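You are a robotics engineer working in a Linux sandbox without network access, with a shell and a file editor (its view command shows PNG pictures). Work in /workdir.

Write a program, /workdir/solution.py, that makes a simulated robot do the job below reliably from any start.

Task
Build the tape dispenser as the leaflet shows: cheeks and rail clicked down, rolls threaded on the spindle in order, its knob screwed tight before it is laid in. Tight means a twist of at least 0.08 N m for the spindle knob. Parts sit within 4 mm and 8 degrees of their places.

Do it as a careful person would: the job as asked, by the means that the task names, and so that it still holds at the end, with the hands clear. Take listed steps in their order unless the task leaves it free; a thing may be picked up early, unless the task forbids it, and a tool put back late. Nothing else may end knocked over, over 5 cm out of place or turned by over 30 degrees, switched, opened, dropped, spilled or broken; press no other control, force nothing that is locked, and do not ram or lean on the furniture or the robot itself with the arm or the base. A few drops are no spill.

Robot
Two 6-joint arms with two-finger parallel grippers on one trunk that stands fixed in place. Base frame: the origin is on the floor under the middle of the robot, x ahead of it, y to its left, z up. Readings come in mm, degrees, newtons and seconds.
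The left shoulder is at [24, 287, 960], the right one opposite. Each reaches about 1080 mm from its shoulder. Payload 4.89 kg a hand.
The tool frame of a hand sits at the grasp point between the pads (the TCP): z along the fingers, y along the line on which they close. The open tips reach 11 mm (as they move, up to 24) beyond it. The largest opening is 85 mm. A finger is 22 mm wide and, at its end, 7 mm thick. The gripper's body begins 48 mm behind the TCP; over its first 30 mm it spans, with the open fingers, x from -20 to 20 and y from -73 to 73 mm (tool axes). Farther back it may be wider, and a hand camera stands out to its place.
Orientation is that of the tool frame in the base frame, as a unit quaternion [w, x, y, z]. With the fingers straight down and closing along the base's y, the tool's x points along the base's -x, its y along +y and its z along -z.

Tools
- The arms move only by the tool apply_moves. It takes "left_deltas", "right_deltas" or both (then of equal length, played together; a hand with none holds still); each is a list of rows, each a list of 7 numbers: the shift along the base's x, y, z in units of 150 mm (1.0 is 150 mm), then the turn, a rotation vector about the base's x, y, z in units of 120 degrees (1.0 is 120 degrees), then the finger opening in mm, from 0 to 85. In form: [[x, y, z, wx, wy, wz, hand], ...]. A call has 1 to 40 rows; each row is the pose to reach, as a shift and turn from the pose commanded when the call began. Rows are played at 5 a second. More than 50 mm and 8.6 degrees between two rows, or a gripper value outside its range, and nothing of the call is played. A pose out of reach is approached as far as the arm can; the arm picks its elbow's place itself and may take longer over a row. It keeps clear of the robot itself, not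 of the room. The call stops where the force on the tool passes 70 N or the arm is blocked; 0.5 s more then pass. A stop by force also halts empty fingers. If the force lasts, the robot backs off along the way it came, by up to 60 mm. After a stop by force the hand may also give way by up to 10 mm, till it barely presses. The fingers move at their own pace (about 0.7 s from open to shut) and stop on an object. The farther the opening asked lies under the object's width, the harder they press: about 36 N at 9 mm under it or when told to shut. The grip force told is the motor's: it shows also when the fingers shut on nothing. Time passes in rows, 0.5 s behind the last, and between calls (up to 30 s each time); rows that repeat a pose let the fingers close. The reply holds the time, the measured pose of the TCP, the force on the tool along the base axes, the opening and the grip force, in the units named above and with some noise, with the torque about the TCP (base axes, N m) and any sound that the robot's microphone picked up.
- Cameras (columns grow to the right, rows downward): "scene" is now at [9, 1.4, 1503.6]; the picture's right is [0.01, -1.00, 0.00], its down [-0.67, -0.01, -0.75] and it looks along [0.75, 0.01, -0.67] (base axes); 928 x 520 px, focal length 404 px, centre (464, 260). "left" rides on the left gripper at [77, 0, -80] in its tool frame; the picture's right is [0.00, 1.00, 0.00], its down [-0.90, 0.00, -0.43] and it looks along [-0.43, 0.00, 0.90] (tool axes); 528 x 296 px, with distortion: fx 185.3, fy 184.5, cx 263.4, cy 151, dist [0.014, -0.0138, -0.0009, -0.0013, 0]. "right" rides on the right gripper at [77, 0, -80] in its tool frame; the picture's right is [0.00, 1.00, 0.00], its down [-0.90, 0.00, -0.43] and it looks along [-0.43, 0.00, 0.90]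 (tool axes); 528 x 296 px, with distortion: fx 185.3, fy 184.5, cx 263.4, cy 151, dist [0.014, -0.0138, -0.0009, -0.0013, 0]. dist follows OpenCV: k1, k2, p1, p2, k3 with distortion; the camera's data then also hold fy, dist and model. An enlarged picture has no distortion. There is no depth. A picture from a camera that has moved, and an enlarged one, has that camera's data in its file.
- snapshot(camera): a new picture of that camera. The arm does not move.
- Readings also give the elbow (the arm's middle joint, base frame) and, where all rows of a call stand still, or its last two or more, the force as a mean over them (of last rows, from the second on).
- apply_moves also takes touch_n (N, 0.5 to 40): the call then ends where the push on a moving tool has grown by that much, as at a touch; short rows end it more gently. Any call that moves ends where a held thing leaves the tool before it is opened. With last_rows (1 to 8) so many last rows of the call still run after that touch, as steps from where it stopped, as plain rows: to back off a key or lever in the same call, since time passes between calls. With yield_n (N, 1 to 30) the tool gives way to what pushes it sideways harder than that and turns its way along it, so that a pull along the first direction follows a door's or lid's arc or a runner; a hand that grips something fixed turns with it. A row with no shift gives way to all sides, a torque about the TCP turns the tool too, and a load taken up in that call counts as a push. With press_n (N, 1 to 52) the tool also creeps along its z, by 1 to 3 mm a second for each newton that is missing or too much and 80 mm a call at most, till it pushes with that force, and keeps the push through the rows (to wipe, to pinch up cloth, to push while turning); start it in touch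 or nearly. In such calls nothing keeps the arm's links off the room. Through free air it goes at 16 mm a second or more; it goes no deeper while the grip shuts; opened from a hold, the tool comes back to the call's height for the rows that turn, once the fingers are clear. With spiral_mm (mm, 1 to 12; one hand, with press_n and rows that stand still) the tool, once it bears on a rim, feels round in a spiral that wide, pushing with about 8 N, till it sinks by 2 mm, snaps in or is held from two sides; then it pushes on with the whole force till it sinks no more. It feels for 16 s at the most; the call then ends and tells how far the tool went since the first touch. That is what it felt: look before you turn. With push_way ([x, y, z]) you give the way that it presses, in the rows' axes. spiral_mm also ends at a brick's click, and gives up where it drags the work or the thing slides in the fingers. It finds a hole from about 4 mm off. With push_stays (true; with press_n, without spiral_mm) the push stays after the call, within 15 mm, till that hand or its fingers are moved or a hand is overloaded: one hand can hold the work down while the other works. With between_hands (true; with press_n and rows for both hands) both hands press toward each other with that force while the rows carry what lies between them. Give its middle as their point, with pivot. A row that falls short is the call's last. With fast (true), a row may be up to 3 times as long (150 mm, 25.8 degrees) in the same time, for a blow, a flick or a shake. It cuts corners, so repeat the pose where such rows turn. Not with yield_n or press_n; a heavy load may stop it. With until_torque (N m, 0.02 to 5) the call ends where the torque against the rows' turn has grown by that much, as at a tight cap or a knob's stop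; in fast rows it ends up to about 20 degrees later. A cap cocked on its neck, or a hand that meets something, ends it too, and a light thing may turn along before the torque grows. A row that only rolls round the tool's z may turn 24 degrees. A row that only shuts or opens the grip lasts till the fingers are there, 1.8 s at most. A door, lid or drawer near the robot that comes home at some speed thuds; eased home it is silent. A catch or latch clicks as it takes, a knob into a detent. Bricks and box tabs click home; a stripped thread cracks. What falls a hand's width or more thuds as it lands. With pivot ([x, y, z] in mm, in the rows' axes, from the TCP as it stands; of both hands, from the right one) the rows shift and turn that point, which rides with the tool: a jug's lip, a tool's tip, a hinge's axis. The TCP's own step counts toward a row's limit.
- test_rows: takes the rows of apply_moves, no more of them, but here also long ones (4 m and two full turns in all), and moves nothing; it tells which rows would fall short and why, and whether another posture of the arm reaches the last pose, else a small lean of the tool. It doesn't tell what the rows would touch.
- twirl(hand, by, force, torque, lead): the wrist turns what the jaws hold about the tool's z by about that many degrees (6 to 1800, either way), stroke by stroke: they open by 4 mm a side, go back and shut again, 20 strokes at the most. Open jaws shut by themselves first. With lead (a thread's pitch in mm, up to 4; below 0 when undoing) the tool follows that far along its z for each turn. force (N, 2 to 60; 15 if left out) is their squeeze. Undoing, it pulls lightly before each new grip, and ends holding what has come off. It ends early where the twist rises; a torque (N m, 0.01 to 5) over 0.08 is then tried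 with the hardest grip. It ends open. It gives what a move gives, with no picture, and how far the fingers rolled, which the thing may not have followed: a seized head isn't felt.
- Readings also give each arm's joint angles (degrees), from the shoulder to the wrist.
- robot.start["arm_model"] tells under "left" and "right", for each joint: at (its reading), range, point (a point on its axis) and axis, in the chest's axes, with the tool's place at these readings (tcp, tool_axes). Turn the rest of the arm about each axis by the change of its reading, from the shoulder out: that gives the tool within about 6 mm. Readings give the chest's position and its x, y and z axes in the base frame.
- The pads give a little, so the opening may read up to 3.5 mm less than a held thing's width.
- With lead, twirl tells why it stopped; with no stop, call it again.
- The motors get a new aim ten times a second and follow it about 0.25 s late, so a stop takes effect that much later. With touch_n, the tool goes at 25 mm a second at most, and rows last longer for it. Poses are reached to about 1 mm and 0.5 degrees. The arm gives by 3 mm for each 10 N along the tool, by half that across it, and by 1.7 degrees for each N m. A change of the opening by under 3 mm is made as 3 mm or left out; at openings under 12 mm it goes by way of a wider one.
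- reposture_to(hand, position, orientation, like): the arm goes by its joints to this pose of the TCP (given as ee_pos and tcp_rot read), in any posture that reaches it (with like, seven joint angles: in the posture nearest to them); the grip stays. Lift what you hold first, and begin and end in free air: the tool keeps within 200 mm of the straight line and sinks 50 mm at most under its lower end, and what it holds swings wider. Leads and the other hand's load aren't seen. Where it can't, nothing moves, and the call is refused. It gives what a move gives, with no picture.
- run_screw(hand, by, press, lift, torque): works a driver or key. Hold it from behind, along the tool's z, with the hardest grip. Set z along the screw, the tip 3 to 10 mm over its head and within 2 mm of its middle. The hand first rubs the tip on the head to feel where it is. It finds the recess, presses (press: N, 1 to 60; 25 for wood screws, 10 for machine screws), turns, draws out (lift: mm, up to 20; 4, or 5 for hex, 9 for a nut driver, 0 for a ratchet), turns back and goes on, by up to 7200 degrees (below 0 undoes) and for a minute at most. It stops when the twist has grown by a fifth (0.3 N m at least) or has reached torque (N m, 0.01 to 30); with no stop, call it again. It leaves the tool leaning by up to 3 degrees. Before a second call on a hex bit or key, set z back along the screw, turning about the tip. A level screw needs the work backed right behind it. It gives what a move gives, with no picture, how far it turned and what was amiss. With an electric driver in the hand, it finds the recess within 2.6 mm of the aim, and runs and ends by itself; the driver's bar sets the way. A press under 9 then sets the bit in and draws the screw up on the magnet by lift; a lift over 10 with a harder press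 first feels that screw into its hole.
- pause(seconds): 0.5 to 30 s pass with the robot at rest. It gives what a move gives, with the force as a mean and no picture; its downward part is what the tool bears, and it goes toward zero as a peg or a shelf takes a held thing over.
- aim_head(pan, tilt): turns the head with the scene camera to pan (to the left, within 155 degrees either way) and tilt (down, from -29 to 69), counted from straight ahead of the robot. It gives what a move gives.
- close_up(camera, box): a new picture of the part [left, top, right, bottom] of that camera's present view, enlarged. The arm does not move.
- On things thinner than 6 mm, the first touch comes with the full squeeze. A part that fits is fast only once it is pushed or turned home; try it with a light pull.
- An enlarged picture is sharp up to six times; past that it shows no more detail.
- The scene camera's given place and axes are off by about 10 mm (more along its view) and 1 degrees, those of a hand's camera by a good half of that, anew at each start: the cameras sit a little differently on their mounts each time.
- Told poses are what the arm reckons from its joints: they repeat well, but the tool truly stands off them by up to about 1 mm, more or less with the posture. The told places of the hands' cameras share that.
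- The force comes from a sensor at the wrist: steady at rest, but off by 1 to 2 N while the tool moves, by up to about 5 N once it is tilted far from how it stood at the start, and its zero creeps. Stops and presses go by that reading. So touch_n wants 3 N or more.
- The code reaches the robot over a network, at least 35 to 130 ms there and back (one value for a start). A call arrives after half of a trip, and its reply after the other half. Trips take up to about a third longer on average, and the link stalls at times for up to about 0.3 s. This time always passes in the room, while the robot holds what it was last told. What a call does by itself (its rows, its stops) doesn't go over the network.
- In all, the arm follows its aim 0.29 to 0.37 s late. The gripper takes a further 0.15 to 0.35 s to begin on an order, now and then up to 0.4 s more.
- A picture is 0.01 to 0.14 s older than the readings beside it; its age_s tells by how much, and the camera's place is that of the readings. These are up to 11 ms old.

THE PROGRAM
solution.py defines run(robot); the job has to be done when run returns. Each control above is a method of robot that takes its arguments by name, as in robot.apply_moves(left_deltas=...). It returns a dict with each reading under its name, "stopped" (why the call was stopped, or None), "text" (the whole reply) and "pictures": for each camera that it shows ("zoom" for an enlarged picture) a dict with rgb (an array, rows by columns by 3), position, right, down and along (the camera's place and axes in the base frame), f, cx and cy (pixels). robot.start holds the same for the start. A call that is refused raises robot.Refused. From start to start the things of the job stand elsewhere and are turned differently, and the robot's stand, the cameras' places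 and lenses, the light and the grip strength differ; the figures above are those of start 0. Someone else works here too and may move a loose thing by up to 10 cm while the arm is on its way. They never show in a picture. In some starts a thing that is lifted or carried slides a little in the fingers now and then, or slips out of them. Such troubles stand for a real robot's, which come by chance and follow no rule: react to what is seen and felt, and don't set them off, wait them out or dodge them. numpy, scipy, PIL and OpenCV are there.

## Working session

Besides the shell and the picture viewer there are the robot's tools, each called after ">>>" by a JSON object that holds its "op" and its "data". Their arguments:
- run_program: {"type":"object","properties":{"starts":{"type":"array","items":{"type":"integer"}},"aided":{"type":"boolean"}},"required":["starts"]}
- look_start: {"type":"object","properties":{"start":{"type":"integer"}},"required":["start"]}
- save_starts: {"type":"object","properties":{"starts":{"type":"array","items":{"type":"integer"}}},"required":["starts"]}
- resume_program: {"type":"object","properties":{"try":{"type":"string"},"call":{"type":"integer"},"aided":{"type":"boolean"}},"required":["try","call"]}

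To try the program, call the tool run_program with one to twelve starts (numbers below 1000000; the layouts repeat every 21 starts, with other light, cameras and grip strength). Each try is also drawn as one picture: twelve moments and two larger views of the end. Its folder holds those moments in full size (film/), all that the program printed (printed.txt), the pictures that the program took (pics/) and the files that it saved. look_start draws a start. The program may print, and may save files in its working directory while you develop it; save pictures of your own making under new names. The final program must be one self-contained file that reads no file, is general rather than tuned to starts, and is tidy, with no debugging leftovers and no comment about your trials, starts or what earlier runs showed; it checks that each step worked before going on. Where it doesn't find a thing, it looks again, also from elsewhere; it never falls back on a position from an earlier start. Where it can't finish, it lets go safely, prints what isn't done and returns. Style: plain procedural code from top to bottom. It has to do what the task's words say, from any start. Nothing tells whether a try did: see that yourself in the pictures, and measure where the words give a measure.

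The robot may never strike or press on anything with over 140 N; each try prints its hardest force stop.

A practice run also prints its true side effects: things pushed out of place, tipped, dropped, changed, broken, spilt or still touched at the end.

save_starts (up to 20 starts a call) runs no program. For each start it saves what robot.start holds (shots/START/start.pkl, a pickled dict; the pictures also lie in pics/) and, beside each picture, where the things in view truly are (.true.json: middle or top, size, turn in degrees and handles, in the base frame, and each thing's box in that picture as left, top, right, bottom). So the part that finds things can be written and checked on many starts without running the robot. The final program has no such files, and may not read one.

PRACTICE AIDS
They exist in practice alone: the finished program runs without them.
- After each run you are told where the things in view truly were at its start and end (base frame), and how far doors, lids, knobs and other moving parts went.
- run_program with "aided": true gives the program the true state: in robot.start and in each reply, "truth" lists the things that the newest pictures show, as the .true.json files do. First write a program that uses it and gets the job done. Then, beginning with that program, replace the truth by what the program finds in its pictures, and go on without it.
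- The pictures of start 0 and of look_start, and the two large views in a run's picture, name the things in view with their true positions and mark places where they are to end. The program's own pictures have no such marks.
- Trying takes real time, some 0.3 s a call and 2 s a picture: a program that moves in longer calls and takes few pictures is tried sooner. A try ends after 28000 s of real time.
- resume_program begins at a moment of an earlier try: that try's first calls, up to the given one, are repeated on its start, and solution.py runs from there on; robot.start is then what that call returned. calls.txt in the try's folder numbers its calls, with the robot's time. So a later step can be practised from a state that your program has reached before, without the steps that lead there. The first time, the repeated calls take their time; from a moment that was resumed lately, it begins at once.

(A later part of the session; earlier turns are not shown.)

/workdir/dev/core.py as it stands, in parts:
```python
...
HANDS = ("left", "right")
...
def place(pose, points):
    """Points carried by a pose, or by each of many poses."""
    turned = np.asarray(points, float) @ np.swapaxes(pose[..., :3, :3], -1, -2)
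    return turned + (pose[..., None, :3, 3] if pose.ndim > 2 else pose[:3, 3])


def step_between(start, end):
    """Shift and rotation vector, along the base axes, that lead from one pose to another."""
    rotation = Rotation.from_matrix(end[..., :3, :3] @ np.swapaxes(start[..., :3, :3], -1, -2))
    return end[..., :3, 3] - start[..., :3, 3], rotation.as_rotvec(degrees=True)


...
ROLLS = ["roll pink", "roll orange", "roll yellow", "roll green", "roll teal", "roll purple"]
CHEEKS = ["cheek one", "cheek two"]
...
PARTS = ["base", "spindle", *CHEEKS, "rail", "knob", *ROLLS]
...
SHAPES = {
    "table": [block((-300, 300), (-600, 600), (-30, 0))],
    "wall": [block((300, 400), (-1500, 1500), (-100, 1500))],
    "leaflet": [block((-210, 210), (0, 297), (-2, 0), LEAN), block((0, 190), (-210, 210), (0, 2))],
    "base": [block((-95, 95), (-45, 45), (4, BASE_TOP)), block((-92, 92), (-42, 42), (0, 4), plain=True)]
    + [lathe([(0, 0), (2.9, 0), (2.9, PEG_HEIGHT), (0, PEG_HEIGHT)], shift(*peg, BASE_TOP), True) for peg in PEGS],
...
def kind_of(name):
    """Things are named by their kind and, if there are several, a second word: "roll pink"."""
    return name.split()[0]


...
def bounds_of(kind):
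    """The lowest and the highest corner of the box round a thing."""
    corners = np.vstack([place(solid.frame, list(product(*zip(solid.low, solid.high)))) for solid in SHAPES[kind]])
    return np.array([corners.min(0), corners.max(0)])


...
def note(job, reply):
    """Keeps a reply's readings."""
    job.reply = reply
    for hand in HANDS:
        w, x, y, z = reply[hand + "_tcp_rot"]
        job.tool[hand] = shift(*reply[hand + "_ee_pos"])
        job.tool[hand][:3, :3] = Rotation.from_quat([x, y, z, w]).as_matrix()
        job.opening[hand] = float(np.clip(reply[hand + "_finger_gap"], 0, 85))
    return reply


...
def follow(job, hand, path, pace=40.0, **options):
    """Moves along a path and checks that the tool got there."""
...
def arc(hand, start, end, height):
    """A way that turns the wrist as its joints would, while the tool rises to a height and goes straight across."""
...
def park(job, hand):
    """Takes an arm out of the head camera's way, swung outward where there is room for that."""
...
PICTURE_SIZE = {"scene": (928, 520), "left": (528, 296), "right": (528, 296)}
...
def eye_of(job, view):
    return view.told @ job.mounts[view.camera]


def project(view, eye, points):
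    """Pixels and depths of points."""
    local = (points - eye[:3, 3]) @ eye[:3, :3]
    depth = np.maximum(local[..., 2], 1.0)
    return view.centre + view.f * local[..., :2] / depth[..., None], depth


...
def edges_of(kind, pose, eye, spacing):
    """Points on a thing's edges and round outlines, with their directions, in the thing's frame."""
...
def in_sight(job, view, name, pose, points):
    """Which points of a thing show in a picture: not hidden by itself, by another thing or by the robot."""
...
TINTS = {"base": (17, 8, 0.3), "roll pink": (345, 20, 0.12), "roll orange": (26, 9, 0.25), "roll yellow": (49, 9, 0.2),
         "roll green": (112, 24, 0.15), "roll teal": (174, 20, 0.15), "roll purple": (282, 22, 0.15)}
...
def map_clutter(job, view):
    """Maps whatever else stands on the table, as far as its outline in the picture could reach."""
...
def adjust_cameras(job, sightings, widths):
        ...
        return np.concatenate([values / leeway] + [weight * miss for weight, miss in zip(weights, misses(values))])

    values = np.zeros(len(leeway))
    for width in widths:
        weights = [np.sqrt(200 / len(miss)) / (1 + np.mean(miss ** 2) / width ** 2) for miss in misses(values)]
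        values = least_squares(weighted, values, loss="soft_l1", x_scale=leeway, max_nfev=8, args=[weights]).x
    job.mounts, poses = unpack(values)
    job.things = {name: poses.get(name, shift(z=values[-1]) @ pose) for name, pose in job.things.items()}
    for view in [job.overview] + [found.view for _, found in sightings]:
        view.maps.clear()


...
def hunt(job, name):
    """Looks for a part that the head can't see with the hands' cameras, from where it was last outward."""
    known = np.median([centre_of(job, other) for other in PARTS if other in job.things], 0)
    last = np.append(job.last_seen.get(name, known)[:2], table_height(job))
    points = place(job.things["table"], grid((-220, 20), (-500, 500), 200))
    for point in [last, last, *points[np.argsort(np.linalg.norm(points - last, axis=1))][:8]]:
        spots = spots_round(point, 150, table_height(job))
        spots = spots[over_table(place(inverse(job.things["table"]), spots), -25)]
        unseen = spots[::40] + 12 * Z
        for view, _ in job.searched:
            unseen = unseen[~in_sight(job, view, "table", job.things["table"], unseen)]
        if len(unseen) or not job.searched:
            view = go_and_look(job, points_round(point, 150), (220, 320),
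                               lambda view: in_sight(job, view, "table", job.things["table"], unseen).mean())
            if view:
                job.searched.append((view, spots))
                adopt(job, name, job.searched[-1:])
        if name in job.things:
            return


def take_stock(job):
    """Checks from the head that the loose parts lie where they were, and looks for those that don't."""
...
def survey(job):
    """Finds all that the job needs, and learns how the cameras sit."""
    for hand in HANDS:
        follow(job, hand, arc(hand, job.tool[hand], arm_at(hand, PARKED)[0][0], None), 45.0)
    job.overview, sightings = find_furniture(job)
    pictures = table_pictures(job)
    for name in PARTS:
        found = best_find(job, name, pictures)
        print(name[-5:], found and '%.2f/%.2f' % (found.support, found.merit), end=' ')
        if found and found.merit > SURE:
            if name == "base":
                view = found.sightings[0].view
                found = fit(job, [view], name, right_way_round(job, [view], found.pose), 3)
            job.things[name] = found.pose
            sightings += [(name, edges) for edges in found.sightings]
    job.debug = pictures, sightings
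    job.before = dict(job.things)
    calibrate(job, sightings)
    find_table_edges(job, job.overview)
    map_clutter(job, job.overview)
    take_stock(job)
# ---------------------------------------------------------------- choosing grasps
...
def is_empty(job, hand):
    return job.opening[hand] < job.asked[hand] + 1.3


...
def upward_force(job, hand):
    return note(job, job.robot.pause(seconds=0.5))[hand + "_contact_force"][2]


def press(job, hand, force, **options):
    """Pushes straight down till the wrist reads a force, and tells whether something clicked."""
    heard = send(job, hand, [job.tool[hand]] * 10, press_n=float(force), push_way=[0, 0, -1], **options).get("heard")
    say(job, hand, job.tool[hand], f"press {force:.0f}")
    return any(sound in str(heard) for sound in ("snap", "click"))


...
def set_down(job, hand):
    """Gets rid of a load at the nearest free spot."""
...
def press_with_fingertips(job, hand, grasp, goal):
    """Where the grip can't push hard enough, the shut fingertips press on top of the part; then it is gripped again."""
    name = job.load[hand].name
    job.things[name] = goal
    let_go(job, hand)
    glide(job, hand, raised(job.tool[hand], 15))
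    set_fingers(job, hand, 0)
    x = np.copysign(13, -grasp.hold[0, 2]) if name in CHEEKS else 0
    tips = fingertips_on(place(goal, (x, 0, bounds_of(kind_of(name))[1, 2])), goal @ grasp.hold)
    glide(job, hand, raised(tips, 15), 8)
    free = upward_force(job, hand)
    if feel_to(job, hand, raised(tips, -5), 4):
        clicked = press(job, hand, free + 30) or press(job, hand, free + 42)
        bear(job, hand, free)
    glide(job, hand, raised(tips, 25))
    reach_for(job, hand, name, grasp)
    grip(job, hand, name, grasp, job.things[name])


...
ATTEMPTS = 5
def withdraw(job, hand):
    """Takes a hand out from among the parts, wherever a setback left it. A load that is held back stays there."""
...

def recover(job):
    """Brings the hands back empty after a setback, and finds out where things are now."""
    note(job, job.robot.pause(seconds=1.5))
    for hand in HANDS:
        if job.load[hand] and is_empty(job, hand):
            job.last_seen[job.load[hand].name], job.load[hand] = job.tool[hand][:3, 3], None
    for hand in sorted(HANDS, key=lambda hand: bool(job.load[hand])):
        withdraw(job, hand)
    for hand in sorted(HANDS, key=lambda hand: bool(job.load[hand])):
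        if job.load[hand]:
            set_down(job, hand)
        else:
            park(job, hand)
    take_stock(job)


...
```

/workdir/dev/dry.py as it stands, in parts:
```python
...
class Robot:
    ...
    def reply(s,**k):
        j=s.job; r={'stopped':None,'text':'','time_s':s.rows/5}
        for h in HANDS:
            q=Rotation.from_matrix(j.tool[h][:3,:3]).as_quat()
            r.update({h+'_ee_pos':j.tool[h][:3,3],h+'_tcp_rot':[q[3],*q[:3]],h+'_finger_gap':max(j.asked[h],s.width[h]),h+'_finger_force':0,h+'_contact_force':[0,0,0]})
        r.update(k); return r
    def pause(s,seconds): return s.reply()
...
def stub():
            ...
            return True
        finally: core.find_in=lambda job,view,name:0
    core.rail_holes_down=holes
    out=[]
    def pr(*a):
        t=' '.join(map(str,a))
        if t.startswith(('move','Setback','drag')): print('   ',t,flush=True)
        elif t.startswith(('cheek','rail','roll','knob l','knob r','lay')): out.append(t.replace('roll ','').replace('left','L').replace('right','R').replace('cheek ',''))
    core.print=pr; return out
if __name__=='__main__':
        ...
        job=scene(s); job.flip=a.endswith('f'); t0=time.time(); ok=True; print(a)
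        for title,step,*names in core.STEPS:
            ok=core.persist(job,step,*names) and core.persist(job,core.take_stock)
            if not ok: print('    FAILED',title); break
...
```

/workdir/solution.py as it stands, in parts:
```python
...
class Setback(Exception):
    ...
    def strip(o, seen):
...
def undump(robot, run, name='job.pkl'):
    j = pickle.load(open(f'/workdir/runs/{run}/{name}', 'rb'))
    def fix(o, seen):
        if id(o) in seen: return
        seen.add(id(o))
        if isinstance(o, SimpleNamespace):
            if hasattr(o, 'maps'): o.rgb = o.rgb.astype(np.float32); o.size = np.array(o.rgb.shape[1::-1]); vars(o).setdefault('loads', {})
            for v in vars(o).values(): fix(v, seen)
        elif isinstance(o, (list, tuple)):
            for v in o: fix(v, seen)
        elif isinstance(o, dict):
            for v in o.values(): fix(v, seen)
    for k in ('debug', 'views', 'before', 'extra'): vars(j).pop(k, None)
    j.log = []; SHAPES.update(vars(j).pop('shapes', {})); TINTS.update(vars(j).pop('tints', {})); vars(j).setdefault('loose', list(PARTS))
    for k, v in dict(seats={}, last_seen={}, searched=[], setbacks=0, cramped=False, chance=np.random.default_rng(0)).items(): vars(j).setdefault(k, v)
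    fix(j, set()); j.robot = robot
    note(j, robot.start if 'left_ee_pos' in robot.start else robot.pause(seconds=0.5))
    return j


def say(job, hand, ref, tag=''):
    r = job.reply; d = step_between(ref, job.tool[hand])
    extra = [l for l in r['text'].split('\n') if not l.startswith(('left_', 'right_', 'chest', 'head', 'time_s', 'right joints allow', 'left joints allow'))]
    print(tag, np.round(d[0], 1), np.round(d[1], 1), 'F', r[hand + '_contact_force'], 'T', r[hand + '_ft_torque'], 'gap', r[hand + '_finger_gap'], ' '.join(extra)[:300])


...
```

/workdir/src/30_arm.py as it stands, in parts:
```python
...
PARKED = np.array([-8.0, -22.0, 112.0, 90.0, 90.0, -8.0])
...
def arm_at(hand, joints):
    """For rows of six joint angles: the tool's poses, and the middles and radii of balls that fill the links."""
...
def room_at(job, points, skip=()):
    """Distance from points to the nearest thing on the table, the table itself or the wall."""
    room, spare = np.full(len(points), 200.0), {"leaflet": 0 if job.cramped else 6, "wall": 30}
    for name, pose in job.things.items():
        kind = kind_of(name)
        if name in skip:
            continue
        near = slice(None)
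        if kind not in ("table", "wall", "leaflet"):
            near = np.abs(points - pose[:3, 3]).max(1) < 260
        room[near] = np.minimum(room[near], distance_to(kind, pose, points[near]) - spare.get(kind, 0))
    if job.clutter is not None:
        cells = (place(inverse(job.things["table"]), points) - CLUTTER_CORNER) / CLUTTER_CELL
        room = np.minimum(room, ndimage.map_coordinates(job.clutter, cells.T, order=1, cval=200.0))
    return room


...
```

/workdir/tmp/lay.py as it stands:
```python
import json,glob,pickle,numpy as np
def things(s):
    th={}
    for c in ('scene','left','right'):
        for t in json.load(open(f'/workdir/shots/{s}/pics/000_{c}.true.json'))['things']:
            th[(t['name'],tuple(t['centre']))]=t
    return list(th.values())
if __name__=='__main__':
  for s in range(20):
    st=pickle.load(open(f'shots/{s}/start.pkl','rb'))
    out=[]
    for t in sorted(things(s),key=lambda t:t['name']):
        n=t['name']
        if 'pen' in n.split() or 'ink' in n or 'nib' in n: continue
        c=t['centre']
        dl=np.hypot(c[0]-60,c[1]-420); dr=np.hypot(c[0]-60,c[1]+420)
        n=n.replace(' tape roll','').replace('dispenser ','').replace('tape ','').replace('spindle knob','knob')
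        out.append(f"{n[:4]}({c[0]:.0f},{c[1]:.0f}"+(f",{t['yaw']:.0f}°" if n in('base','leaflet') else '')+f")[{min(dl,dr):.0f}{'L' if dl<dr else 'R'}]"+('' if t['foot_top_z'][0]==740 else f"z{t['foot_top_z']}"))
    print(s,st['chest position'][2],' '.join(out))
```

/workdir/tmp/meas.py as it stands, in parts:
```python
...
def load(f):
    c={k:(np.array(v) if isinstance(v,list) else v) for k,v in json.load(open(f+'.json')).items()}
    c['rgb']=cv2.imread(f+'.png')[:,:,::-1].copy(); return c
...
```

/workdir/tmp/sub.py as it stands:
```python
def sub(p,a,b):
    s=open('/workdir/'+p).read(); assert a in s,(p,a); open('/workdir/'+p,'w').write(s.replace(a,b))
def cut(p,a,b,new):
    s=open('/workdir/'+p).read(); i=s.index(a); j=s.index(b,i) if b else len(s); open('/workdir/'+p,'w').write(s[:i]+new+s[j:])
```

```bash
cd /workdir && cat tmp/sub.py; cat dev/off.py | head -80; grep -n "print(\|say(\|job.log\|job.debug\|job.before\|job.views" src/*.py
```

```text
def sub(p,a,b):
    s=open('/workdir/'+p).read(); assert a in s,(p,a); open('/workdir/'+p,'w').write(s.replace(a,b))
def cut(p,a,b,new):
    s=open('/workdir/'+p).read(); i=s.index(a); j=s.index(b,i) if b else len(s); open('/workdir/'+p,'w').write(s[:i]+new+s[j:])
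import sys,json,glob,pickle,time
sys.path.insert(0,'/workdir/dev'); sys.path.insert(0,'/workdir/tmp')
from core import *
def blank():
    return SimpleNamespace(tool={h:arm_at(h,PARKED)[0][0] for h in HANDS},opening={h:85. for h in HANDS},asked={h:85. for h in HANDS},
        load={h:None for h in HANDS},things={},clutter=None,mounts={c:np.eye(4) for c in ('scene','left','right')})
def loadpic(f):
    f=f[:-4] if f.endswith('.png') else f
    c=json.load(open(f+'.json')); c['rgb']=cv2.imread(f+'.png')[:,:,::-1].copy(); return c
def draw(job,view,name,pose,im=None,col=(0,255,0),spacing=None,k=1):
    if im is None: im=cv2.resize(view.rgb.astype(np.uint8)[:,:,::-1].copy(),None,fx=k,fy=k,interpolation=cv2.INTER_CUBIC)
    kind=kind_of(name); eye=eye_of(job,view)
    l,_=edges_of(kind,pose,eye,spacing or max(1.5,np.ptp(bounds_of(kind),axis=0).max()/100)); P=place(pose,l); P=P[in_sight(job,view,name,pose,P)]
    for u in project(view,eye,P)[0]:
        u=(u+.5)*k-.5
        cv2.circle(im,(int(round(u[0]*8)),int(round(u[1]*8))),6,col,-1,cv2.LINE_AA,3)
    return im
def mont(ims,cols,w,out='/workdir/tmp/m.png'):
    ims=[cv2.resize(i,(w,int(w*ims[0].shape[0]/ims[0].shape[1])),interpolation=cv2.INTER_AREA) for i in ims]
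    while len(ims)%cols: ims.append(ims[0]*0)
    cv2.imwrite(out,np.vstack([np.hstack(ims[i:i+cols]) for i in range(0,len(ims),cols)]))
def label(im,t):
    cv2.putText(im,str(t),(4,24),0,0.8,(255,255,0),2); return im
def yaw_of(T): return np.degrees(np.arctan2(T[1,0],T[0,0]))
import lay
def true_things(s,th=None):
    th=th or pickle.load(open(f'/workdir/survey/{s}/truth.pkl','rb')); out={}; n=0
    for t in th:
        nm=t['name']; c=t['centre']; z=t['foot_top_z'][0]
        if nm=='dispenser base': out['base']=shift(c[0],c[1],z)@turn(Z,t['yaw'])
        elif nm=='tape spindle': out['spindle']=shift(c[0],c[1],z)
        elif nm=='spindle knob': out['knob']=shift(c[0],c[1],z)
        elif nm.endswith('tape roll'): out['roll '+nm.split()[0]]=shift(c[0],c[1],z)
        elif nm=='tape rail': out['rail']=shift(*c)@turn(Z,t['yaw'])@turn(X,90)@shift(0,0,-12)
        elif nm=='dispenser cheek': n+=1; out[f'cheek {n}']=shift(*c)@turn(Z,t['yaw']+90)@turn(X,90)@shift(0,0,-26)
    return out
def true_table(s):
    red=[x for x in lay.things(s) if x['name']=='red pen barrel'][0]['centre']
    return shift(red[0],red[1],740)@turn(Z,-45 if s in(3,6,13,18,19) else 0)@shift(170,-40,0)
def mid(name,T): return place(T,middle_of(kind_of(name)))
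def loadjob(run,name='job.pkl'):
    j=pickle.load(open(f'/workdir/runs/{run}/{name}','rb'))
    def fix(o,seen):
        if id(o) in seen: return
        seen.add(id(o))
        if isinstance(o,SimpleNamespace):
            if hasattr(o,'maps'): o.rgb=o.rgb.astype(np.float32); o.size=np.array(o.rgb.shape[1::-1]); vars(o).setdefault('loads',{})
            for v in vars(o).values(): fix(v,seen)
        elif isinstance(o,(list,tuple)):
            for v in o: fix(v,seen)
        elif isinstance(o,dict):
            for v in o.values(): fix(v,seen)
    vars(j).setdefault('loose',list(PARTS)); vars(j).setdefault('log',[]); SHAPES.update(getattr(j,'shapes',{})); TINTS.update(getattr(j,'tints',{})); skin.cache_clear(); bounds_of.cache_clear()
    fix(j,set()); return j
def drawall(job,v,k=1):
    im=None
    for n,T in job.things.items():
        if n!='wall': im=draw(job,v,n,T,im,k=k,col=(0,0,255) if kind_of(n) in('table','leaflet') else (255,0,0))
    return im
src/60_look.py:131:    job.log.append((name, [view], job.things[name], found.pose if found else job.things[name], dict(SHAPES)))
src/60_look.py:136:    print("look", name, np.round(centre_of(job, name) - before, 1)[:2], round(found.merit, 2))
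src/60_look.py:165:    print("holes", np.round(darkness, 2))
src/60_look.py:166:    job.log.append(("rail", [view], pose, job.things["rail"], dict(SHAPES)))
src/60_look.py:237:    job.views = views
src/60_look.py:249:        print(len(close))
src/60_look.py:278:            print("found", name, toppled, np.round(found.pose[:3, 3]), round(found.merit, 2))
src/60_look.py:320:            print("gone", name)
src/60_look.py:344:        print(name[-5:], found and '%.2f/%.2f' % (found.support, found.merit), end=' ')
src/60_look.py:351:    job.debug = pictures, sightings
src/60_look.py:352:    job.before = dict(job.things)
src/70_grasp.py:169:    job.log.append((load.name, [view], pose, found.pose, dict(SHAPES)))
src/70_grasp.py:170:    print("in hand", load.name, round(found.support, 2), round(job.opening[hand], 1),
src/70_grasp.py:204:    print("touch", touched, round(height_over(job, hand, goal), 1))
src/70_grasp.py:215:    say(job, hand, job.tool[hand], f"press {force:.0f}")
src/75_arrange.py:91:    print("move aside", name, plan.hand, plan.grasp.tilt, np.round(plan.goal[:3, 3]), np.round(plan.goal[2, :3]))
src/80_steps.py:131:    print("comfort", round(comfort, 2))
src/80_steps.py:137:    print(np.round(comforts, 2))
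src/80_steps.py:142:    print("drag base", plan.hand, plan.grasp.tilt, plan.grasp.width, np.round(goal[:2, 3] - base[:2, 3]))
src/80_steps.py:147:    say(job, plan.hand, job.tool[plan.hand], "drawn")
src/80_steps.py:187:    print(name, hand, plan.grasp.tilt, round(plan.worth, 2))
src/80_steps.py:202:    print("pull", round(pull, 1))
src/80_steps.py:252:        print(name, hand, plan.grasp.tilt, round(plan.worth, 2))
src/80_steps.py:281:    print("knob", turner, plan.side.tilt, round(plan.worth, 2))
src/80_steps.py:299:        say(job, turner, job.tool[turner], "twirl")
src/80_steps.py:306:    job.log.append(("knob", [view], goal, found.pose, dict(SHAPES)))
src/80_steps.py:307:    print("knob proud", round(found.pose[2, 3] - goal[2, 3], 1), round(found.support, 2))
src/80_steps.py:324:        print("lay in", hand, plan.grasp.tilt, round(plan.worth, 2))
src/80_steps.py:341:    print("cradle", np.round(place(inverse(job.things["base"] @ CRADLE) @ job.things["spindle"], necks) - necks, 1).tolist())
src/90_run.py:46:            print(f"Setback: {trouble}.")
```

```bash
cd /workdir && cat > tmp/ed.py <<'EOF'
import sys,re; sys.path.insert(0,'/workdir/tmp')
from sub import *
for f in ('60_look','70_grasp','75_arrange','80_steps'):
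    p=f'/workdir/src/{f}.py'; s=open(p).read(); s=s.replace('print(','trace('); open(p,'w').write(s)
sub('src/60_look.py','job.log.append((name, [view], job.things[name], found.pose if found else job.things[name], dict(SHAPES)))','keep(job, name, view, job.things[name], found.pose if found else job.things[name])')
sub('src/60_look.py','job.log.append(("rail", [view], pose, job.things["rail"], dict(SHAPES)))','keep(job, "rail", view, pose, job.things["rail"])')
sub('src/70_grasp.py','job.log.append((load.name, [view], pose, found.pose, dict(SHAPES)))','keep(job, load.name, view, pose, found.pose)')
sub('src/80_steps.py','job.log.append(("knob", [view], goal, found.pose, dict(SHAPES)))','keep(job, "knob", view, goal, found.pose)')
sub('src/60_look.py','''    job.views = views
    solve_cameras(job, views, sightings)


def solve_cameras(job, views, sightings):
''','')
sub('src/60_look.py','''    job.debug = pictures, sightings
    job.before = dict(job.things)
''','')
sub('src/60_look.py','''trace(name[-5:], found and '%.2f/%.2f' % (found.support, found.merit), end=' ')''','''trace(name, found and '%.2f/%.2f' % (found.support, found.merit))''')
sub('src/60_look.py','''    for hand in HANDS:
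        follow(job, hand, arc(hand, job.tool[hand], arm_at(hand, PARKED)[0][0], None), 45.0)
''','''    job.things, job.mounts = {}, {camera: np.eye(4) for camera in PICTURE_SIZE}
    for hand in HANDS:
        follow(job, hand, arc(hand, job.tool[hand], arm_at(hand, PARKED)[0][0], None), 45.0)
''')
sub('src/60_look.py','''    map_clutter(job, job.overview)
    take_stock(job)''','''    map_clutter(job, job.overview)
''')
sub('src/30_arm.py','{"leaflet": 0 if job.cramped else 6, "wall": 30}','{"leaflet": -2 if job.cramped else 6, "wall": 30}')
sub('src/80_steps.py','        clicked = press(job, hand, free + 30) or press(job, hand, free + 42)\n','''        if not press(job, hand, free + 30):
            press(job, hand, free + 42)
''')
cut('src/90_run.py','def recover(job):',None,'''def free_hands(job):
    """Brings the hands back empty after a setback."""
    note(job, job.robot.pause(seconds=1.5))
    for hand in HANDS:
        if job.load[hand] and is_empty(job, hand):
            job.last_seen[job.load[hand].name], job.load[hand] = job.tool[hand][:3, 3], None
    for hand in sorted(HANDS, key=lambda hand: bool(job.load[hand])):
        withdraw(job, hand)
    for hand in sorted(HANDS, key=lambda hand: bool(job.load[hand])):
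        if job.load[hand]:
            set_down(job, hand)
        park(job, hand)


def persist(job, step, *names):
    """Does a step, with a few more tries after setbacks. Tells whether it got done."""
    job.setbacks, job.cramped = 0, False
    for attempt in range(ATTEMPTS):
        try:
            if attempt and step is not survey:
                free_hands(job)
            if step not in (survey, free_hands):
                take_stock(job)
            step(job, *names)
            return True
        except (Setback, job.robot.Refused) as trouble:
            print(f"Setback: {trouble}.")
            trace("Setback", trouble)
            job.setbacks += 1
    return False


def begin(robot):
    job = SimpleNamespace(robot=robot, tool={}, opening={}, asked=dict.fromkeys(HANDS, 85.0), load=dict.fromkeys(HANDS),
                          things={}, mounts={}, lenses=robot.start["pictures"], clutter=None, loose=list(PARTS),
                          seats={}, last_seen={}, searched=[], setbacks=0, cramped=False,
                          chance=np.random.default_rng(0))
    note(job, robot.start)
    return job


STEPS = [("find the parts", survey), ("have the base within reach", draw_base),
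         *[(f"click {name} down", mount, name) for name in CHEEKS + ["rail"]],
         *[(f"thread {name} on", thread_roll, name) for name in ROLLS],
         ("screw the knob tight", screw_knob), ("lay the spindle in", lay_in)]


def run(robot):
    job, left = begin(robot), list(STEPS)
    while left and persist(job, *left[0][1:]):
        checkpoint(job, left[0][0])
        left.pop(0)
    if len(left) < len(STEPS) and not persist(job, free_hands):
        print("The hands could not be brought clear.")
    print("Not done: " + ", ".join(title for title, *_ in left) + "." if left else "The tape dispenser is built.")
    checkpoint(job, "end")
''')
EOF
python tmp/ed.py
cat > exp/dump.py <<'EOF'
import pickle, time, copy

CALLS = [0]
OUT = []


class Counting:
    def __init__(self, robot): self._r = robot
    def __getattr__(self, k):
        v = getattr(self._r, k)
        if k in ('start', 'Refused'): return v
        def call(*a, **kw):
            CALLS[0] += 1
            return v(*a, **kw)
        return call


def trace(*a):
    with open('trace.txt', 'a') as f: print(CALLS[0], *a, file=f)


def dump(job, name='job.pkl'):
    j = SimpleNamespace(**{k: v for k, v in vars(job).items() if k not in ('robot', 'reply', 'overview', 'searched')})
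    j.lenses = {c: {k: v for k, v in l.items() if k != 'rgb'} for c, l in job.lenses.items()}
    j.shapes = dict(SHAPES); j.tints = dict(TINTS); j.calls = CALLS[0]
    pickle.dump(j, open(name, 'wb'))


def checkpoint(job, title):
    trace('=====', title, 'robot time', job.reply['time_s'], 'cpu', round(time.process_time()))
    dump(job, 'end.pkl' if title == 'end' else f'c{CALLS[0]}.pkl')


def undump(robot, run, name='job.pkl'):
    j = pickle.load(open(f'/workdir/runs/{run}/{name}', 'rb'))
    for k in ('debug', 'views', 'before', 'extra', 'log', 'overview'): vars(j).pop(k, None)
    SHAPES.update(vars(j).pop('shapes', {})); TINTS.update(vars(j).pop('tints', {})); vars(j).setdefault('loose', list(PARTS))
    CALLS[0] = vars(j).pop('calls', 0)
    for k, v in dict(seats={}, last_seen={}, searched=[], setbacks=0, cramped=False, chance=np.random.default_rng(0)).items(): vars(j).setdefault(k, v)
    j.robot = robot
    note(j, robot.start if 'left_ee_pos' in robot.start else robot.pause(seconds=0.5))
    return j


def keep(job, name, view, before, after):
    im = cv2.resize(view.rgb.astype(np.uint8)[:, :, ::-1].copy(), None, fx=1, fy=1)
    kind, eye = kind_of(name), eye_of(job, view)
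    for pose, col in ((before, (0, 0, 255)), (after, (0, 255, 0))):
        P = place(pose, edges_of(kind, pose, eye, max(2.5, np.ptp(bounds_of(kind), axis=0).max() / 60))[0])
        for u in project(view, eye, P[in_sight(job, view, name, pose, P)])[0]:
            cv2.circle(im, (int(round(u[0] * 8)), int(round(u[1] * 8))), 6, col, -1, cv2.LINE_AA, 3)
    cv2.putText(im, f'{CALLS[0]} {name}', (4, 24), 0, 0.8, (255, 255, 0), 2)
    cv2.imwrite(f'fit_{CALLS[0]:04d}.jpg', im)


def say(job, hand, ref, tag=''):
    r = job.reply; d = step_between(ref, job.tool[hand])
    extra = [l for l in r['text'].split('\n') if not l.startswith(('left_', 'right_', 'chest', 'head', 'time_s', 'right joints allow', 'left joints allow'))]
    trace(tag, 'F', r[hand + '_contact_force'], 'T', r[hand + '_ft_torque'], 'gap', r[hand + '_finger_gap'], ' '.join(extra)[:300])


whole_run = run


def run(robot):
    whole_run(Counting(robot))
EOF
cat > build.py <<'EOF'
import sys,glob,ast
txt='\n\n\n'.join(open(f).read().strip('\n') for f in sorted(glob.glob('/workdir/src/*.py')))+'\n'
open('/workdir/dev/core.py','w').write(txt+'\n\ndef trace(*a): print(*a)\ndef keep(*a): pass\ndef say(*a): pass\ndef checkpoint(*a): pass\n')
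if len(sys.argv)==1:
    lines=txt.split('\n'); drop=set()
    for n in ast.walk(ast.parse(txt)):
        if isinstance(n,ast.Expr) and isinstance(n.value,ast.Call) and getattr(n.value.func,'id','') in ('trace','keep','say','checkpoint'):
            drop|=set(range(n.lineno-1,n.end_lineno))
    txt='\n'.join(l for i,l in enumerate(lines) if i not in drop); ast.parse(txt)
for f in sys.argv[1:]:
    txt+='\n\n'+open(f).read()
open('/workdir/solution.py','w').write(txt)
print(len(txt.splitlines()),'lines')
EOF
python - <<'EOF'
import sys; sys.path.insert(0,'/workdir/tmp')
from sub import *
sub('dev/dry.py','core.print=pr; return out','core.trace=pr; return out')
sub('dev/dry.py','in core.STEPS:','in core.STEPS[1:]:')
sub('dev/dry.py',' and core.persist(job,core.take_stock)','')
EOF
python build.py exp/dump.py && OMP_NUM_THREADS=1 python dev/dry.py 2
```

```text
2133 lines
2
    move aside cheek one left -28 [834.  67. 747.] [0. 1. 0.]
    move aside spindle right 0 [687. -70. 740.] [0. 0. 1.]
    OK 24 s cpu 476 s | two R 30 0.18
```

>>> {"op": "run_program", "data": {"starts": [19,1]}}

```text
start 19: the program ran to its end; ended at 993 s after 355 calls; force stops 0; side effects: none; picture: runs/027_start19/film.png
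truly, at the start (base frame, mm): dispenser base middle [767.0, 10.0, 755.0], turned 36.0 degrees; tape spindle middle [628.0, -70.0, 809.0], turned 3.0 degrees; pink tape roll middle [524.0, -115.0, 747.0], turned -48.0 degrees; orange tape roll middle [404.0, -76.0, 747.0], turned -125.0 degrees; yellow tape roll middle [567.0, -225.0, 747.0], turned -136.0 degrees; green tape roll middle [482.0, -19.0, 747.0], turned -139.0 degrees; teal tape roll middle [597.0, 116.0, 747.0], turned -45.0 degrees; purple tape roll middle [622.0, -167.0, 747.0], turned -95.0 degrees; dispenser cheek middle [590.0, 14.0, 747.0], turned -172.0 degrees; dispenser cheek middle [669.0, 193.0, 747.0], turned 142.0 degrees; tape rail middle [678.0, 88.0, 747.0], turned 66.0 degrees; spindle knob middle [560.0, -30.0, 756.0], turned 54.0 degrees; red pen barrel middle [852.0, 279.0, 805.0], turned 135.0 degrees; green ink cartridge middle [817.0, 315.0, 775.0], turned 135.0 degrees; blue pen barrel middle [887.0, 315.0, 805.0], turned 135.0 degrees; red ink cartridge middle [852.0, 350.0, 775.0], turned 135.0 degrees
truly, at the end (base frame, mm): dispenser base middle [764.0, 14.0, 755.0], turned 35.0 degrees; tape spindle middle [751.0, 16.0, 797.0], turned 125.0 degrees; pink tape roll middle [728.0, -1.0, 796.0], turned -55.0 degrees; orange tape roll middle [740.0, 8.0, 796.0], turned -55.0 degrees; yellow tape roll middle [754.0, 18.0, 796.0], turned -55.0 degrees; green tape roll middle [766.0, 27.0, 796.0], turned -54.0 degrees; teal tape roll middle [780.0, 36.0, 796.0], turned -55.0 degrees; purple tape roll middle [792.0, 45.0, 796.0], turned -55.0 degrees; dispenser cheek middle [807.0, 56.0, 787.0], turned -145.0 degrees; dispenser cheek middle [711.0, -12.0, 787.0], turned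 -145.0 degrees; tape rail middle [784.0, -13.0, 773.0], turned 35.0 degrees; spindle knob middle [811.0, 59.0, 797.0], turned -54.0 degrees
The tape dispenser is built.

start 1: the program ran to its end; ended at 669 s after 183 calls; force stops 0; side effects: none; picture: runs/027_start1/film.png
truly, at the start (base frame, mm): dispenser base middle [803.0, -88.0, 755.0], turned -177.0 degrees; tape spindle middle [669.0, 133.0, 809.0], turned 91.0 degrees; pink tape roll middle [1075.0, -371.0, 747.0], turned 62.0 degrees; orange tape roll middle [722.0, 12.0, 747.0], turned 148.0 degrees; yellow tape roll middle [913.0, -206.0, 747.0], turned 4.0 degrees; green tape roll middle [748.0, -208.0, 747.0], turned -80.0 degrees; teal tape roll middle [838.0, -247.0, 747.0], turned -91.0 degrees; purple tape roll middle [745.0, -295.0, 747.0], turned -4.0 degrees; dispenser cheek middle [815.0, 131.0, 747.0], turned 132.0 degrees; dispenser cheek middle [922.0, 21.0, 747.0], turned -141.0 degrees; tape rail middle [735.0, 133.0, 747.0], turned 100.0 degrees; spindle knob middle [797.0, 51.0, 756.0], turned 112.0 degrees; green ink cartridge middle [705.0, 250.0, 775.0], turned -180.0 degrees; red pen barrel middle [755.0, 250.0, 805.0], turned 180.0 degrees; red ink cartridge middle [705.0, 300.0, 775.0], turned -180.0 degrees; blue pen barrel middle [755.0, 300.0, 805.0], turned 180.0 degrees
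truly, at the end (base frame, mm): dispenser base middle [747.0, -156.0, 762.0], turned 180.0 degrees; tape spindle middle [669.0, 133.0, 809.0], turned 91.0 degrees; pink tape roll middle [1075.0, -371.0, 747.0], turned 62.0 degrees; orange tape roll middle [722.0, 12.0, 747.0], turned 148.0 degrees; yellow tape roll middle [786.0, -29.0, 747.0], turned -7.0 degrees; green tape roll middle [748.0, -208.0, 748.0], turned -80.0 degrees; teal tape roll middle [838.0, -247.0, 747.0], turned -91.0 degrees; purple tape roll middle [745.0, -295.0, 747.0], turned -4.0 degrees; dispenser cheek middle [806.0, -160.0, 795.0], turned 0.0 degrees; dispenser cheek middle [688.0, -160.0, 795.0], turned 0.0 degrees; tape rail middle [735.0, 133.0, 747.0], turned 100.0 degrees; spindle knob middle [797.0, 51.0, 756.0], turned 112.0 degrees; blue ink cartridge middle [705.0, 350.0, 775.0], turned -180.0 degrees
Setback: the cheek two is not fast.
Setback: the cheek two is not where it was.
Setback: the cheek two is not where it was.
Setback: the cheek two is not where it was.
Setback: the cheek two is not where it was.
Not done: click cheek two down, click rail down, thread roll pink on, thread roll orange on, thread roll yellow on, thread roll green on, thread roll teal on, thread roll purple on, screw the knob tight, lay the spindle in.
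```

View /workdir/runs/027_start19/film.png

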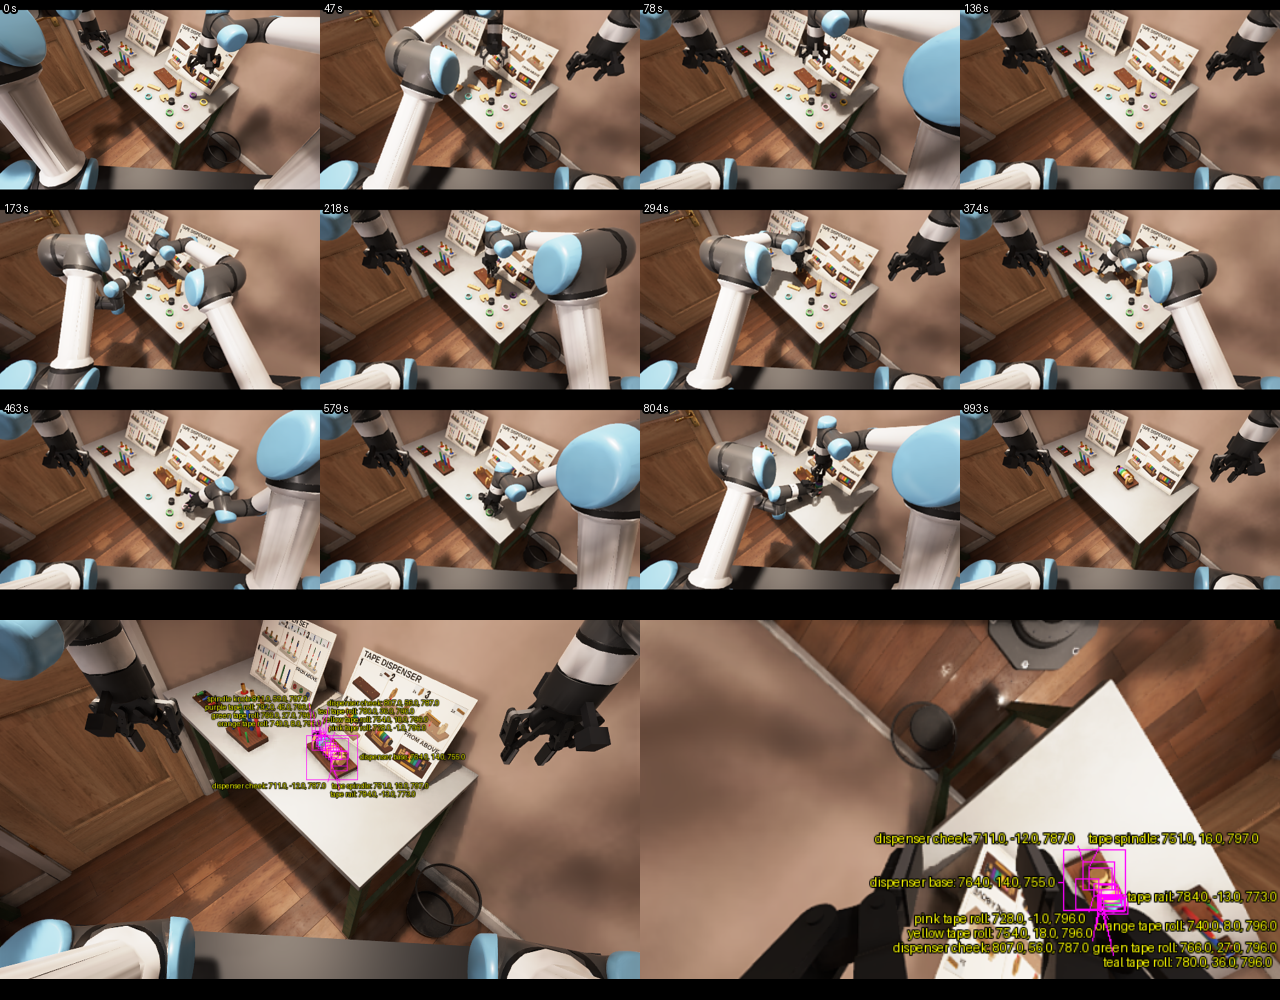

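```bash
cd /workdir/runs && cat 027_start19/trace.txt | cut -c1-260; echo; cat 027_start1/trace.txt | cut -c1-260 | tail -60
```

```text
7 base 0.50/0.37
7 spindle 0.51/0.43
7 cheek one 0.56/0.50
7 cheek two 0.56/0.49
7 rail 0.65/0.58
7 knob 0.58/0.42
7 roll pink 0.46/0.29
7 roll orange 0.49/0.43
7 roll yellow 0.46/0.39
7 roll green 0.49/0.40
7 roll teal 0.46/0.35
7 roll purple 0.53/0.40
27 65
27 66
27 ===== find the parts robot time 105.9 cpu 204
30 comfort 1.0
30 ===== have the base within reach robot time 105.9 cpu 207
33 cheek one right 0 1.0
36 look cheek one [-0.3 -0.9] 0.67
38 look cheek one [-0.2 -0.1] 0.64
44 in hand cheek one 0.68 54.0 [-0.6  0.7 -0.6 -1.1]
51 in hand cheek one 0.67 14.0 [-1.9  0.2  0.2  0.1]
52 look base [-0.   0.8] 0.39
55 touch True 2.1
56 press 14 F [-3.6, -1.2, 12.8] T [-0.12, 0.03, -0.05] gap 14.0 
57 press 19 F [-4.5, -2.2, 19.2] T [-0.2, 0.16, -0.02] gap 14.0 heard: snap
64 pull 5.3
70 ===== click cheek one down robot time 218.2 cpu 211
74 cheek two left 0 0.41
77 look cheek two [-0.3  0. ] 0.52
79 look cheek two [-0.2 -0.1] 0.51
85 in hand cheek two 0.67 54.0 [ 0.  -1.1  0.4 -0.5]
93 in hand cheek two 0.65 14.0 [ 1.5 -0.   0.9 -0. ]
94 look base [ 0.  -1.8] 0.38
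97 touch True 10.0
98 press 10 F [-0.6, 1.2, 0.0] T [0.04, -0.19, 0.01] gap 14.0 the left tool went since the first touch: [-2.2, 4.5, 0.0] stopped in row 10 (left hand): it sank and bears again, or is held from two sides; the commanded pose is now the measured one
99 press 14 F [-3.9, 2.2, 12.8] T [0.07, -0.01, 0.0] gap 14.0 
100 press 18 F [-5.4, 2.8, 18.6] T [0.16, 0.01, 0.01] gap 14.0 heard: snap
107 pull 4.9
113 ===== click cheek two down robot time 314.0 cpu 215
119 look rail [ 1.3 -1.8] 0.57
119 holes [0.08 0.12]
120 rail right 0 0.92
123 look rail [-1.7  1.3] 0.34
125 look rail [-0.2 -0.2] 0.38
131 in hand rail 0.69 23.7 [-3.  -0.4  1.6 -0.6]
138 in hand rail 0.69 14.0 [-4.5  0.5  1.8  0. ]
139 look base [-2.1  5.5] 0.4
142 touch True 3.4
143 press 13 F [-1.4, -1.5, 12.9] T [0.03, 0.03, 0.02] gap 14.0 
144 press 18 F [-3.2, -2.0, 18.6] T [-0.1, -0.01, 0.0] gap 14.0 
145 press 22 F [-4.1, -2.7, 22.5] T [-0.08, 0.05, 0.01] gap 14.0 
157 press 30 F [-7.6, -3.1, 30.4] T [-0.12, 0.22, 0.02] gap 0.0 heard: snap
165 look rail [ 0.2 -0.5] 0.37
167 look rail [-0.1  0.3] 0.47
171 pull 5.6
177 ===== click rail down robot time 442.1 cpu 221
181 roll pink right 30 0.93
184 look roll pink [-1.   0.3] 0.13
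186 look roll pink [-0.4  0.1] 0.3
190 in hand roll pink 0.46 43.6 [-0.3 -1.6  0.3 -0.3]
191 look spindle [-0.6  0.3] 0.48
194 touch True -0.4
196 ===== thread roll pink on robot time 483.4 cpu 226
200 roll orange right 30 0.92
202 look roll orange [-1.   0.1] 0.45
204 look roll orange [-0.2  0.3] 0.52
208 in hand roll orange 0.69 43.6 [-1.2 -1.5  0.2  0.2]
209 look spindle [ 0.3 -0.2] 0.44
212 touch True -0.7
214 ===== thread roll orange on robot time 522.7 cpu 230
218 roll yellow right -15 0.95
220 look roll yellow [-0.4 -0.8] 0.49
222 look roll yellow [-0.2 -0.2] 0.5
226 in hand roll yellow 0.71 43.9 [ 0.4 -1.3 -0.2  0.1]
227 look spindle [ 0.7 -0. ] 0.38
230 touch True 0.4
232 ===== thread roll yellow on robot time 561.7 cpu 235
236 roll green right -15 0.96
238 look roll green [-0.8  1.1] 0.54
240 look roll green [0.2 0.6] 0.53
244 in hand roll green 0.62 43.6 [-0.2  0.   0.2  0. ]
245 look spindle [0.1 1.5] 0.44
248 touch True -0.4
250 ===== thread roll green on robot time 601.0 cpu 240
254 gone knob
254 found knob False [595.  34. 739.] 0.41
254 roll teal left -15 0.94
257 look roll teal [-0.   0.1] 0.39
259 look roll teal [-0.5 -0.9] 0.42
263 in hand roll teal 0.69 43.9 [ 0.6 -0.  -0.4 -0.2]
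264 look spindle [ 0.7 -1.7] 0.4
267 touch True 0.1
269 ===== thread roll teal on robot time 641.2 cpu 245
273 roll purple right 0 0.98
275 look roll purple [-0.3  1.1] 0.45
277 look roll purple [-0.   0.5] 0.52
281 in hand roll purple 0.66 42.4 [-0.5 -0.2  0.5  0. ]
282 look spindle [-0.9  1.5] 0.27
285 touch True -0.2
287 ===== thread roll purple on robot time 679.5 cpu 250
291 knob right -73 0.51
294 look knob [-1.  -0.4] 0.23
296 look knob [-0.3  0. ] 0.27
301 look spindle [ 0.4 -1.5] 0.31
303 look spindle [-0.3  0.1] 0.28
306 press 20 F [-7.3, -1.1, 22.0] T [-0.1, -0.33, 0.89] gap 43.9 
308 in hand knob 0.62 35.2 [0.3 0.2 1.  0.6]
309 look spindle [-0.   0.6] 0.28
312 touch True 5.8
313 twirl F [0.0, 0.1, 0.0] T [-0.01, 0.01, 0.02] gap 52.0 fingers rolled: 1050.0 strokes: 7
314 twirl F [0.2, 0.4, 0.0] T [-0.05, 0.04, 0.01] gap 52.0 fingers rolled: 900.0 strokes: 6
315 twirl F [0.1, 0.4, 0.2] T [-0.07, 0.03, -0.01] gap 52.0 fingers rolled: 211.0 strokes: 4 stopped: the twist at the wrist rose to the torque asked for
316 knob proud 0.9 0.45
323 ===== screw the knob tight robot time 916.3 cpu 258
328 cradle [[36.5, 1.3, -100.1], [-82.0, 1.3, -218.6]]
328 lay in left -45 0.84
330 look spindle [ 0.4 -0.5] 0.31
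332 look spindle [0.3 0.9] 0.29
336 in hand spindle 0.56 43.9 [-1.3  0.2 -0.2  0.5]
337 look base [ 0.3 -1.2] 0.39
340 touch True 31.6
343 in hand spindle 0.55 43.9 [ 0.9 -0.  -0.9  0.4]
344 look base [ 0. -0.] 0.37
347 touch True 2.6
351 look base [0.8 0.2] 0.23
353 look spindle [2.2 1.1] 0.14
353 cradle [[-0.0, -0.2, 1.7], [-0.0, -0.0, 1.7]]
353 ===== lay the spindle in robot time 985.7 cpu 273
355 ===== end robot time 993.2 cpu 273

7 roll pink 0.48/0.32
7 roll orange 0.54/0.41
7 roll yellow 0.47/0.33
7 roll green 0.58/0.44
7 roll teal 0.50/0.36
7 roll purple 0.56/0.42
27 48
27 50
27 ===== find the parts robot time 105.0 cpu 206
30 comfort 1.0
30 ===== have the base within reach robot time 105.0 cpu 208
33 cheek one right 0 0.6
36 look cheek one [ 0.4 -0.5] 0.44
38 look cheek one [-0.5  0.2] 0.41
45 in hand cheek one 0.67 54.0 [ 1.  -0.9 -2.1 -0.4]
52 in hand cheek one 0.65 14.0 [-0.8 -0.1 -0.5 -0.5]
53 look base [-0.8 -0.6] 0.41
56 touch True 3.5
57 press 15 F [-3.7, -1.2, 15.0] T [-0.05, 0.07, -0.03] gap 14.0 
58 press 20 F [-5.9, -1.4, 20.3] T [-0.08, 0.06, -0.02] gap 14.0 heard: snap
65 pull 7.9
71 ===== click cheek one down robot time 221.0 cpu 212
75 cheek two right 45 0.55
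78 look cheek two [ 1.  -2.5] 0.51
80 look cheek two [ 0.3 -1.3] 0.41
85 in hand cheek two 0.65 52.1 [ 2.5 -0.2 -2.3  0.3]
92 in hand cheek two 0.56 14.0 [-1.2 -0.1 -0.1 -1. ]
93 look base [1.1 1.1] 0.3
96 touch True 8.9
97 press 12 F [-3.0, -8.3, 11.3] T [-0.31, -0.1, -0.03] gap 14.0 the right tool went since the first touch: [-4.7, 1.6, -0.4]
98 press 16 F [-3.2, -6.8, 15.4] T [-0.23, -0.1, -0.07] gap 14.0 
99 press 21 F [-6.1, -8.1, 23.0] T [-0.04, 0.03, 0.01] gap 14.0 heard: snap
106 pull 1.1
106 Setback the cheek two is not fast
110 in hand cheek two 0.62 14.0 [ 0.4 -0.4 -5.7 -7.7]
112 touch True 33.5
118 gone base
118 gone cheek two
118 found cheek two False [ 838. -170.  746.] 0.21
125 found base False [ 754. -125.  739.] 0.21
126 move aside roll yellow right -15 [786. -30. 739.] [0. 0. 1.]
129 look roll yellow [-0.2 -1.3] 0.38
131 look roll yellow [ 0.7 -1.4] 0.42
135 in hand roll yellow 0.72 43.7 [ 1.3  0.1 -1.6 -0.7]
137 touch True 1.2
140 cheek two left 30 0.67
143 Setback the cheek two is not where it was
149 gone base
151 found base False [ 748. -153.  739.] 0.22
152 move aside cheek two right -7 [673. -73. 746.] [0. 1. 0.]
155 Setback the cheek two is not where it was
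161 gone base
163 found base False [ 747. -157.  739.] 0.21
164 move aside cheek two right -7 [673. -73. 746.] [0. 1. 0.]
166 Setback the cheek two is not where it was
172 gone base
177 found base False [ 749. -165.  739.] 0.21
178 move aside cheek two right 7 [673. -93. 746.] [0. 1. 0.]
180 Setback the cheek two is not where it was
183 ===== end robot time 668.8 cpu 782
```

```bash
cd /workdir/runs/027_start1 && ls | head -50; sed -n 90,116p calls.txt | cut -c1-330
```

```text
c27.pkl
c30.pkl
c71.pkl
calls.txt
end.pkl
film
film.png
fit_0036.jpg
fit_0038.jpg
fit_0045.jpg
fit_0052.jpg
fit_0053.jpg
fit_0078.jpg
fit_0080.jpg
fit_0085.jpg
fit_0092.jpg
fit_0093.jpg
fit_0110.jpg
fit_0129.jpg
fit_0131.jpg
fit_0135.jpg
fit_0143.jpg
fit_0155.jpg
fit_0166.jpg
fit_0180.jpg
pics
printed.txt
solution.py
trace.txt
90 265.4 s apply_moves
91 270.0 s apply_moves
92 270.1 s close_up
93 270.4 s close_up
94 273.3 s apply_moves
95 274.4 s pause
96 276.5 s apply_moves
97 294.3 s apply_moves
98 297.0 s apply_moves
99 299.6 s apply_moves
100 300.6 s pause
101 301.9 s apply_moves
102 302.9 s pause
103 304.2 s apply_moves
104 305.2 s pause
105 307.3 s apply_moves
106 308.3 s pause
107 310.4 s pause
108 312.6 s apply_moves
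109 315.2 s apply_moves
110 315.2 s close_up
111 317.1 s apply_moves
112 318.4 s apply_moves
113 320.7 s apply_moves
114 323.3 s apply_moves
115 327.8 s apply_moves
116 327.9 s close_up
```

```bash
cd /workdir && cat > tmp/f.py <<'EOF'
import sys,glob,cv2,numpy as np
run=sys.argv[1]; ids=eval(sys.argv[2]); cols=int(sys.argv[3]) if len(sys.argv)>3 else 2
ims=[cv2.imread(f'/workdir/runs/{run}/fit_{i:04d}.jpg') for i in ids]
w=min(1500//cols,760)
ims=[cv2.resize(i,(w,w*296//528),interpolation=cv2.INTER_AREA) for i in ims]
while len(ims)%cols: ims.append(ims[0]*0)
cv2.imwrite('/workdir/tmp/m.png',np.vstack([np.hstack(ims[i:i+cols]) for i in range(0,len(ims),cols)]))
EOF
python tmp/f.py 027_start1 "[92,93,110]" 2; python - <<'EOF'
import cv2,numpy as np
a=cv2.imread('/workdir/tmp/m.png')
import subprocess; subprocess.run('python /workdir/tmp/f.py 027_start19 "[93,94,138,139,336,337]" 2',shell=True)
b=cv2.imread('/workdir/tmp/m.png'); cv2.imwrite('/workdir/tmp/m2.png',b); cv2.imwrite('/workdir/tmp/m.png',a)
EOF
```

```text
(no output)
```

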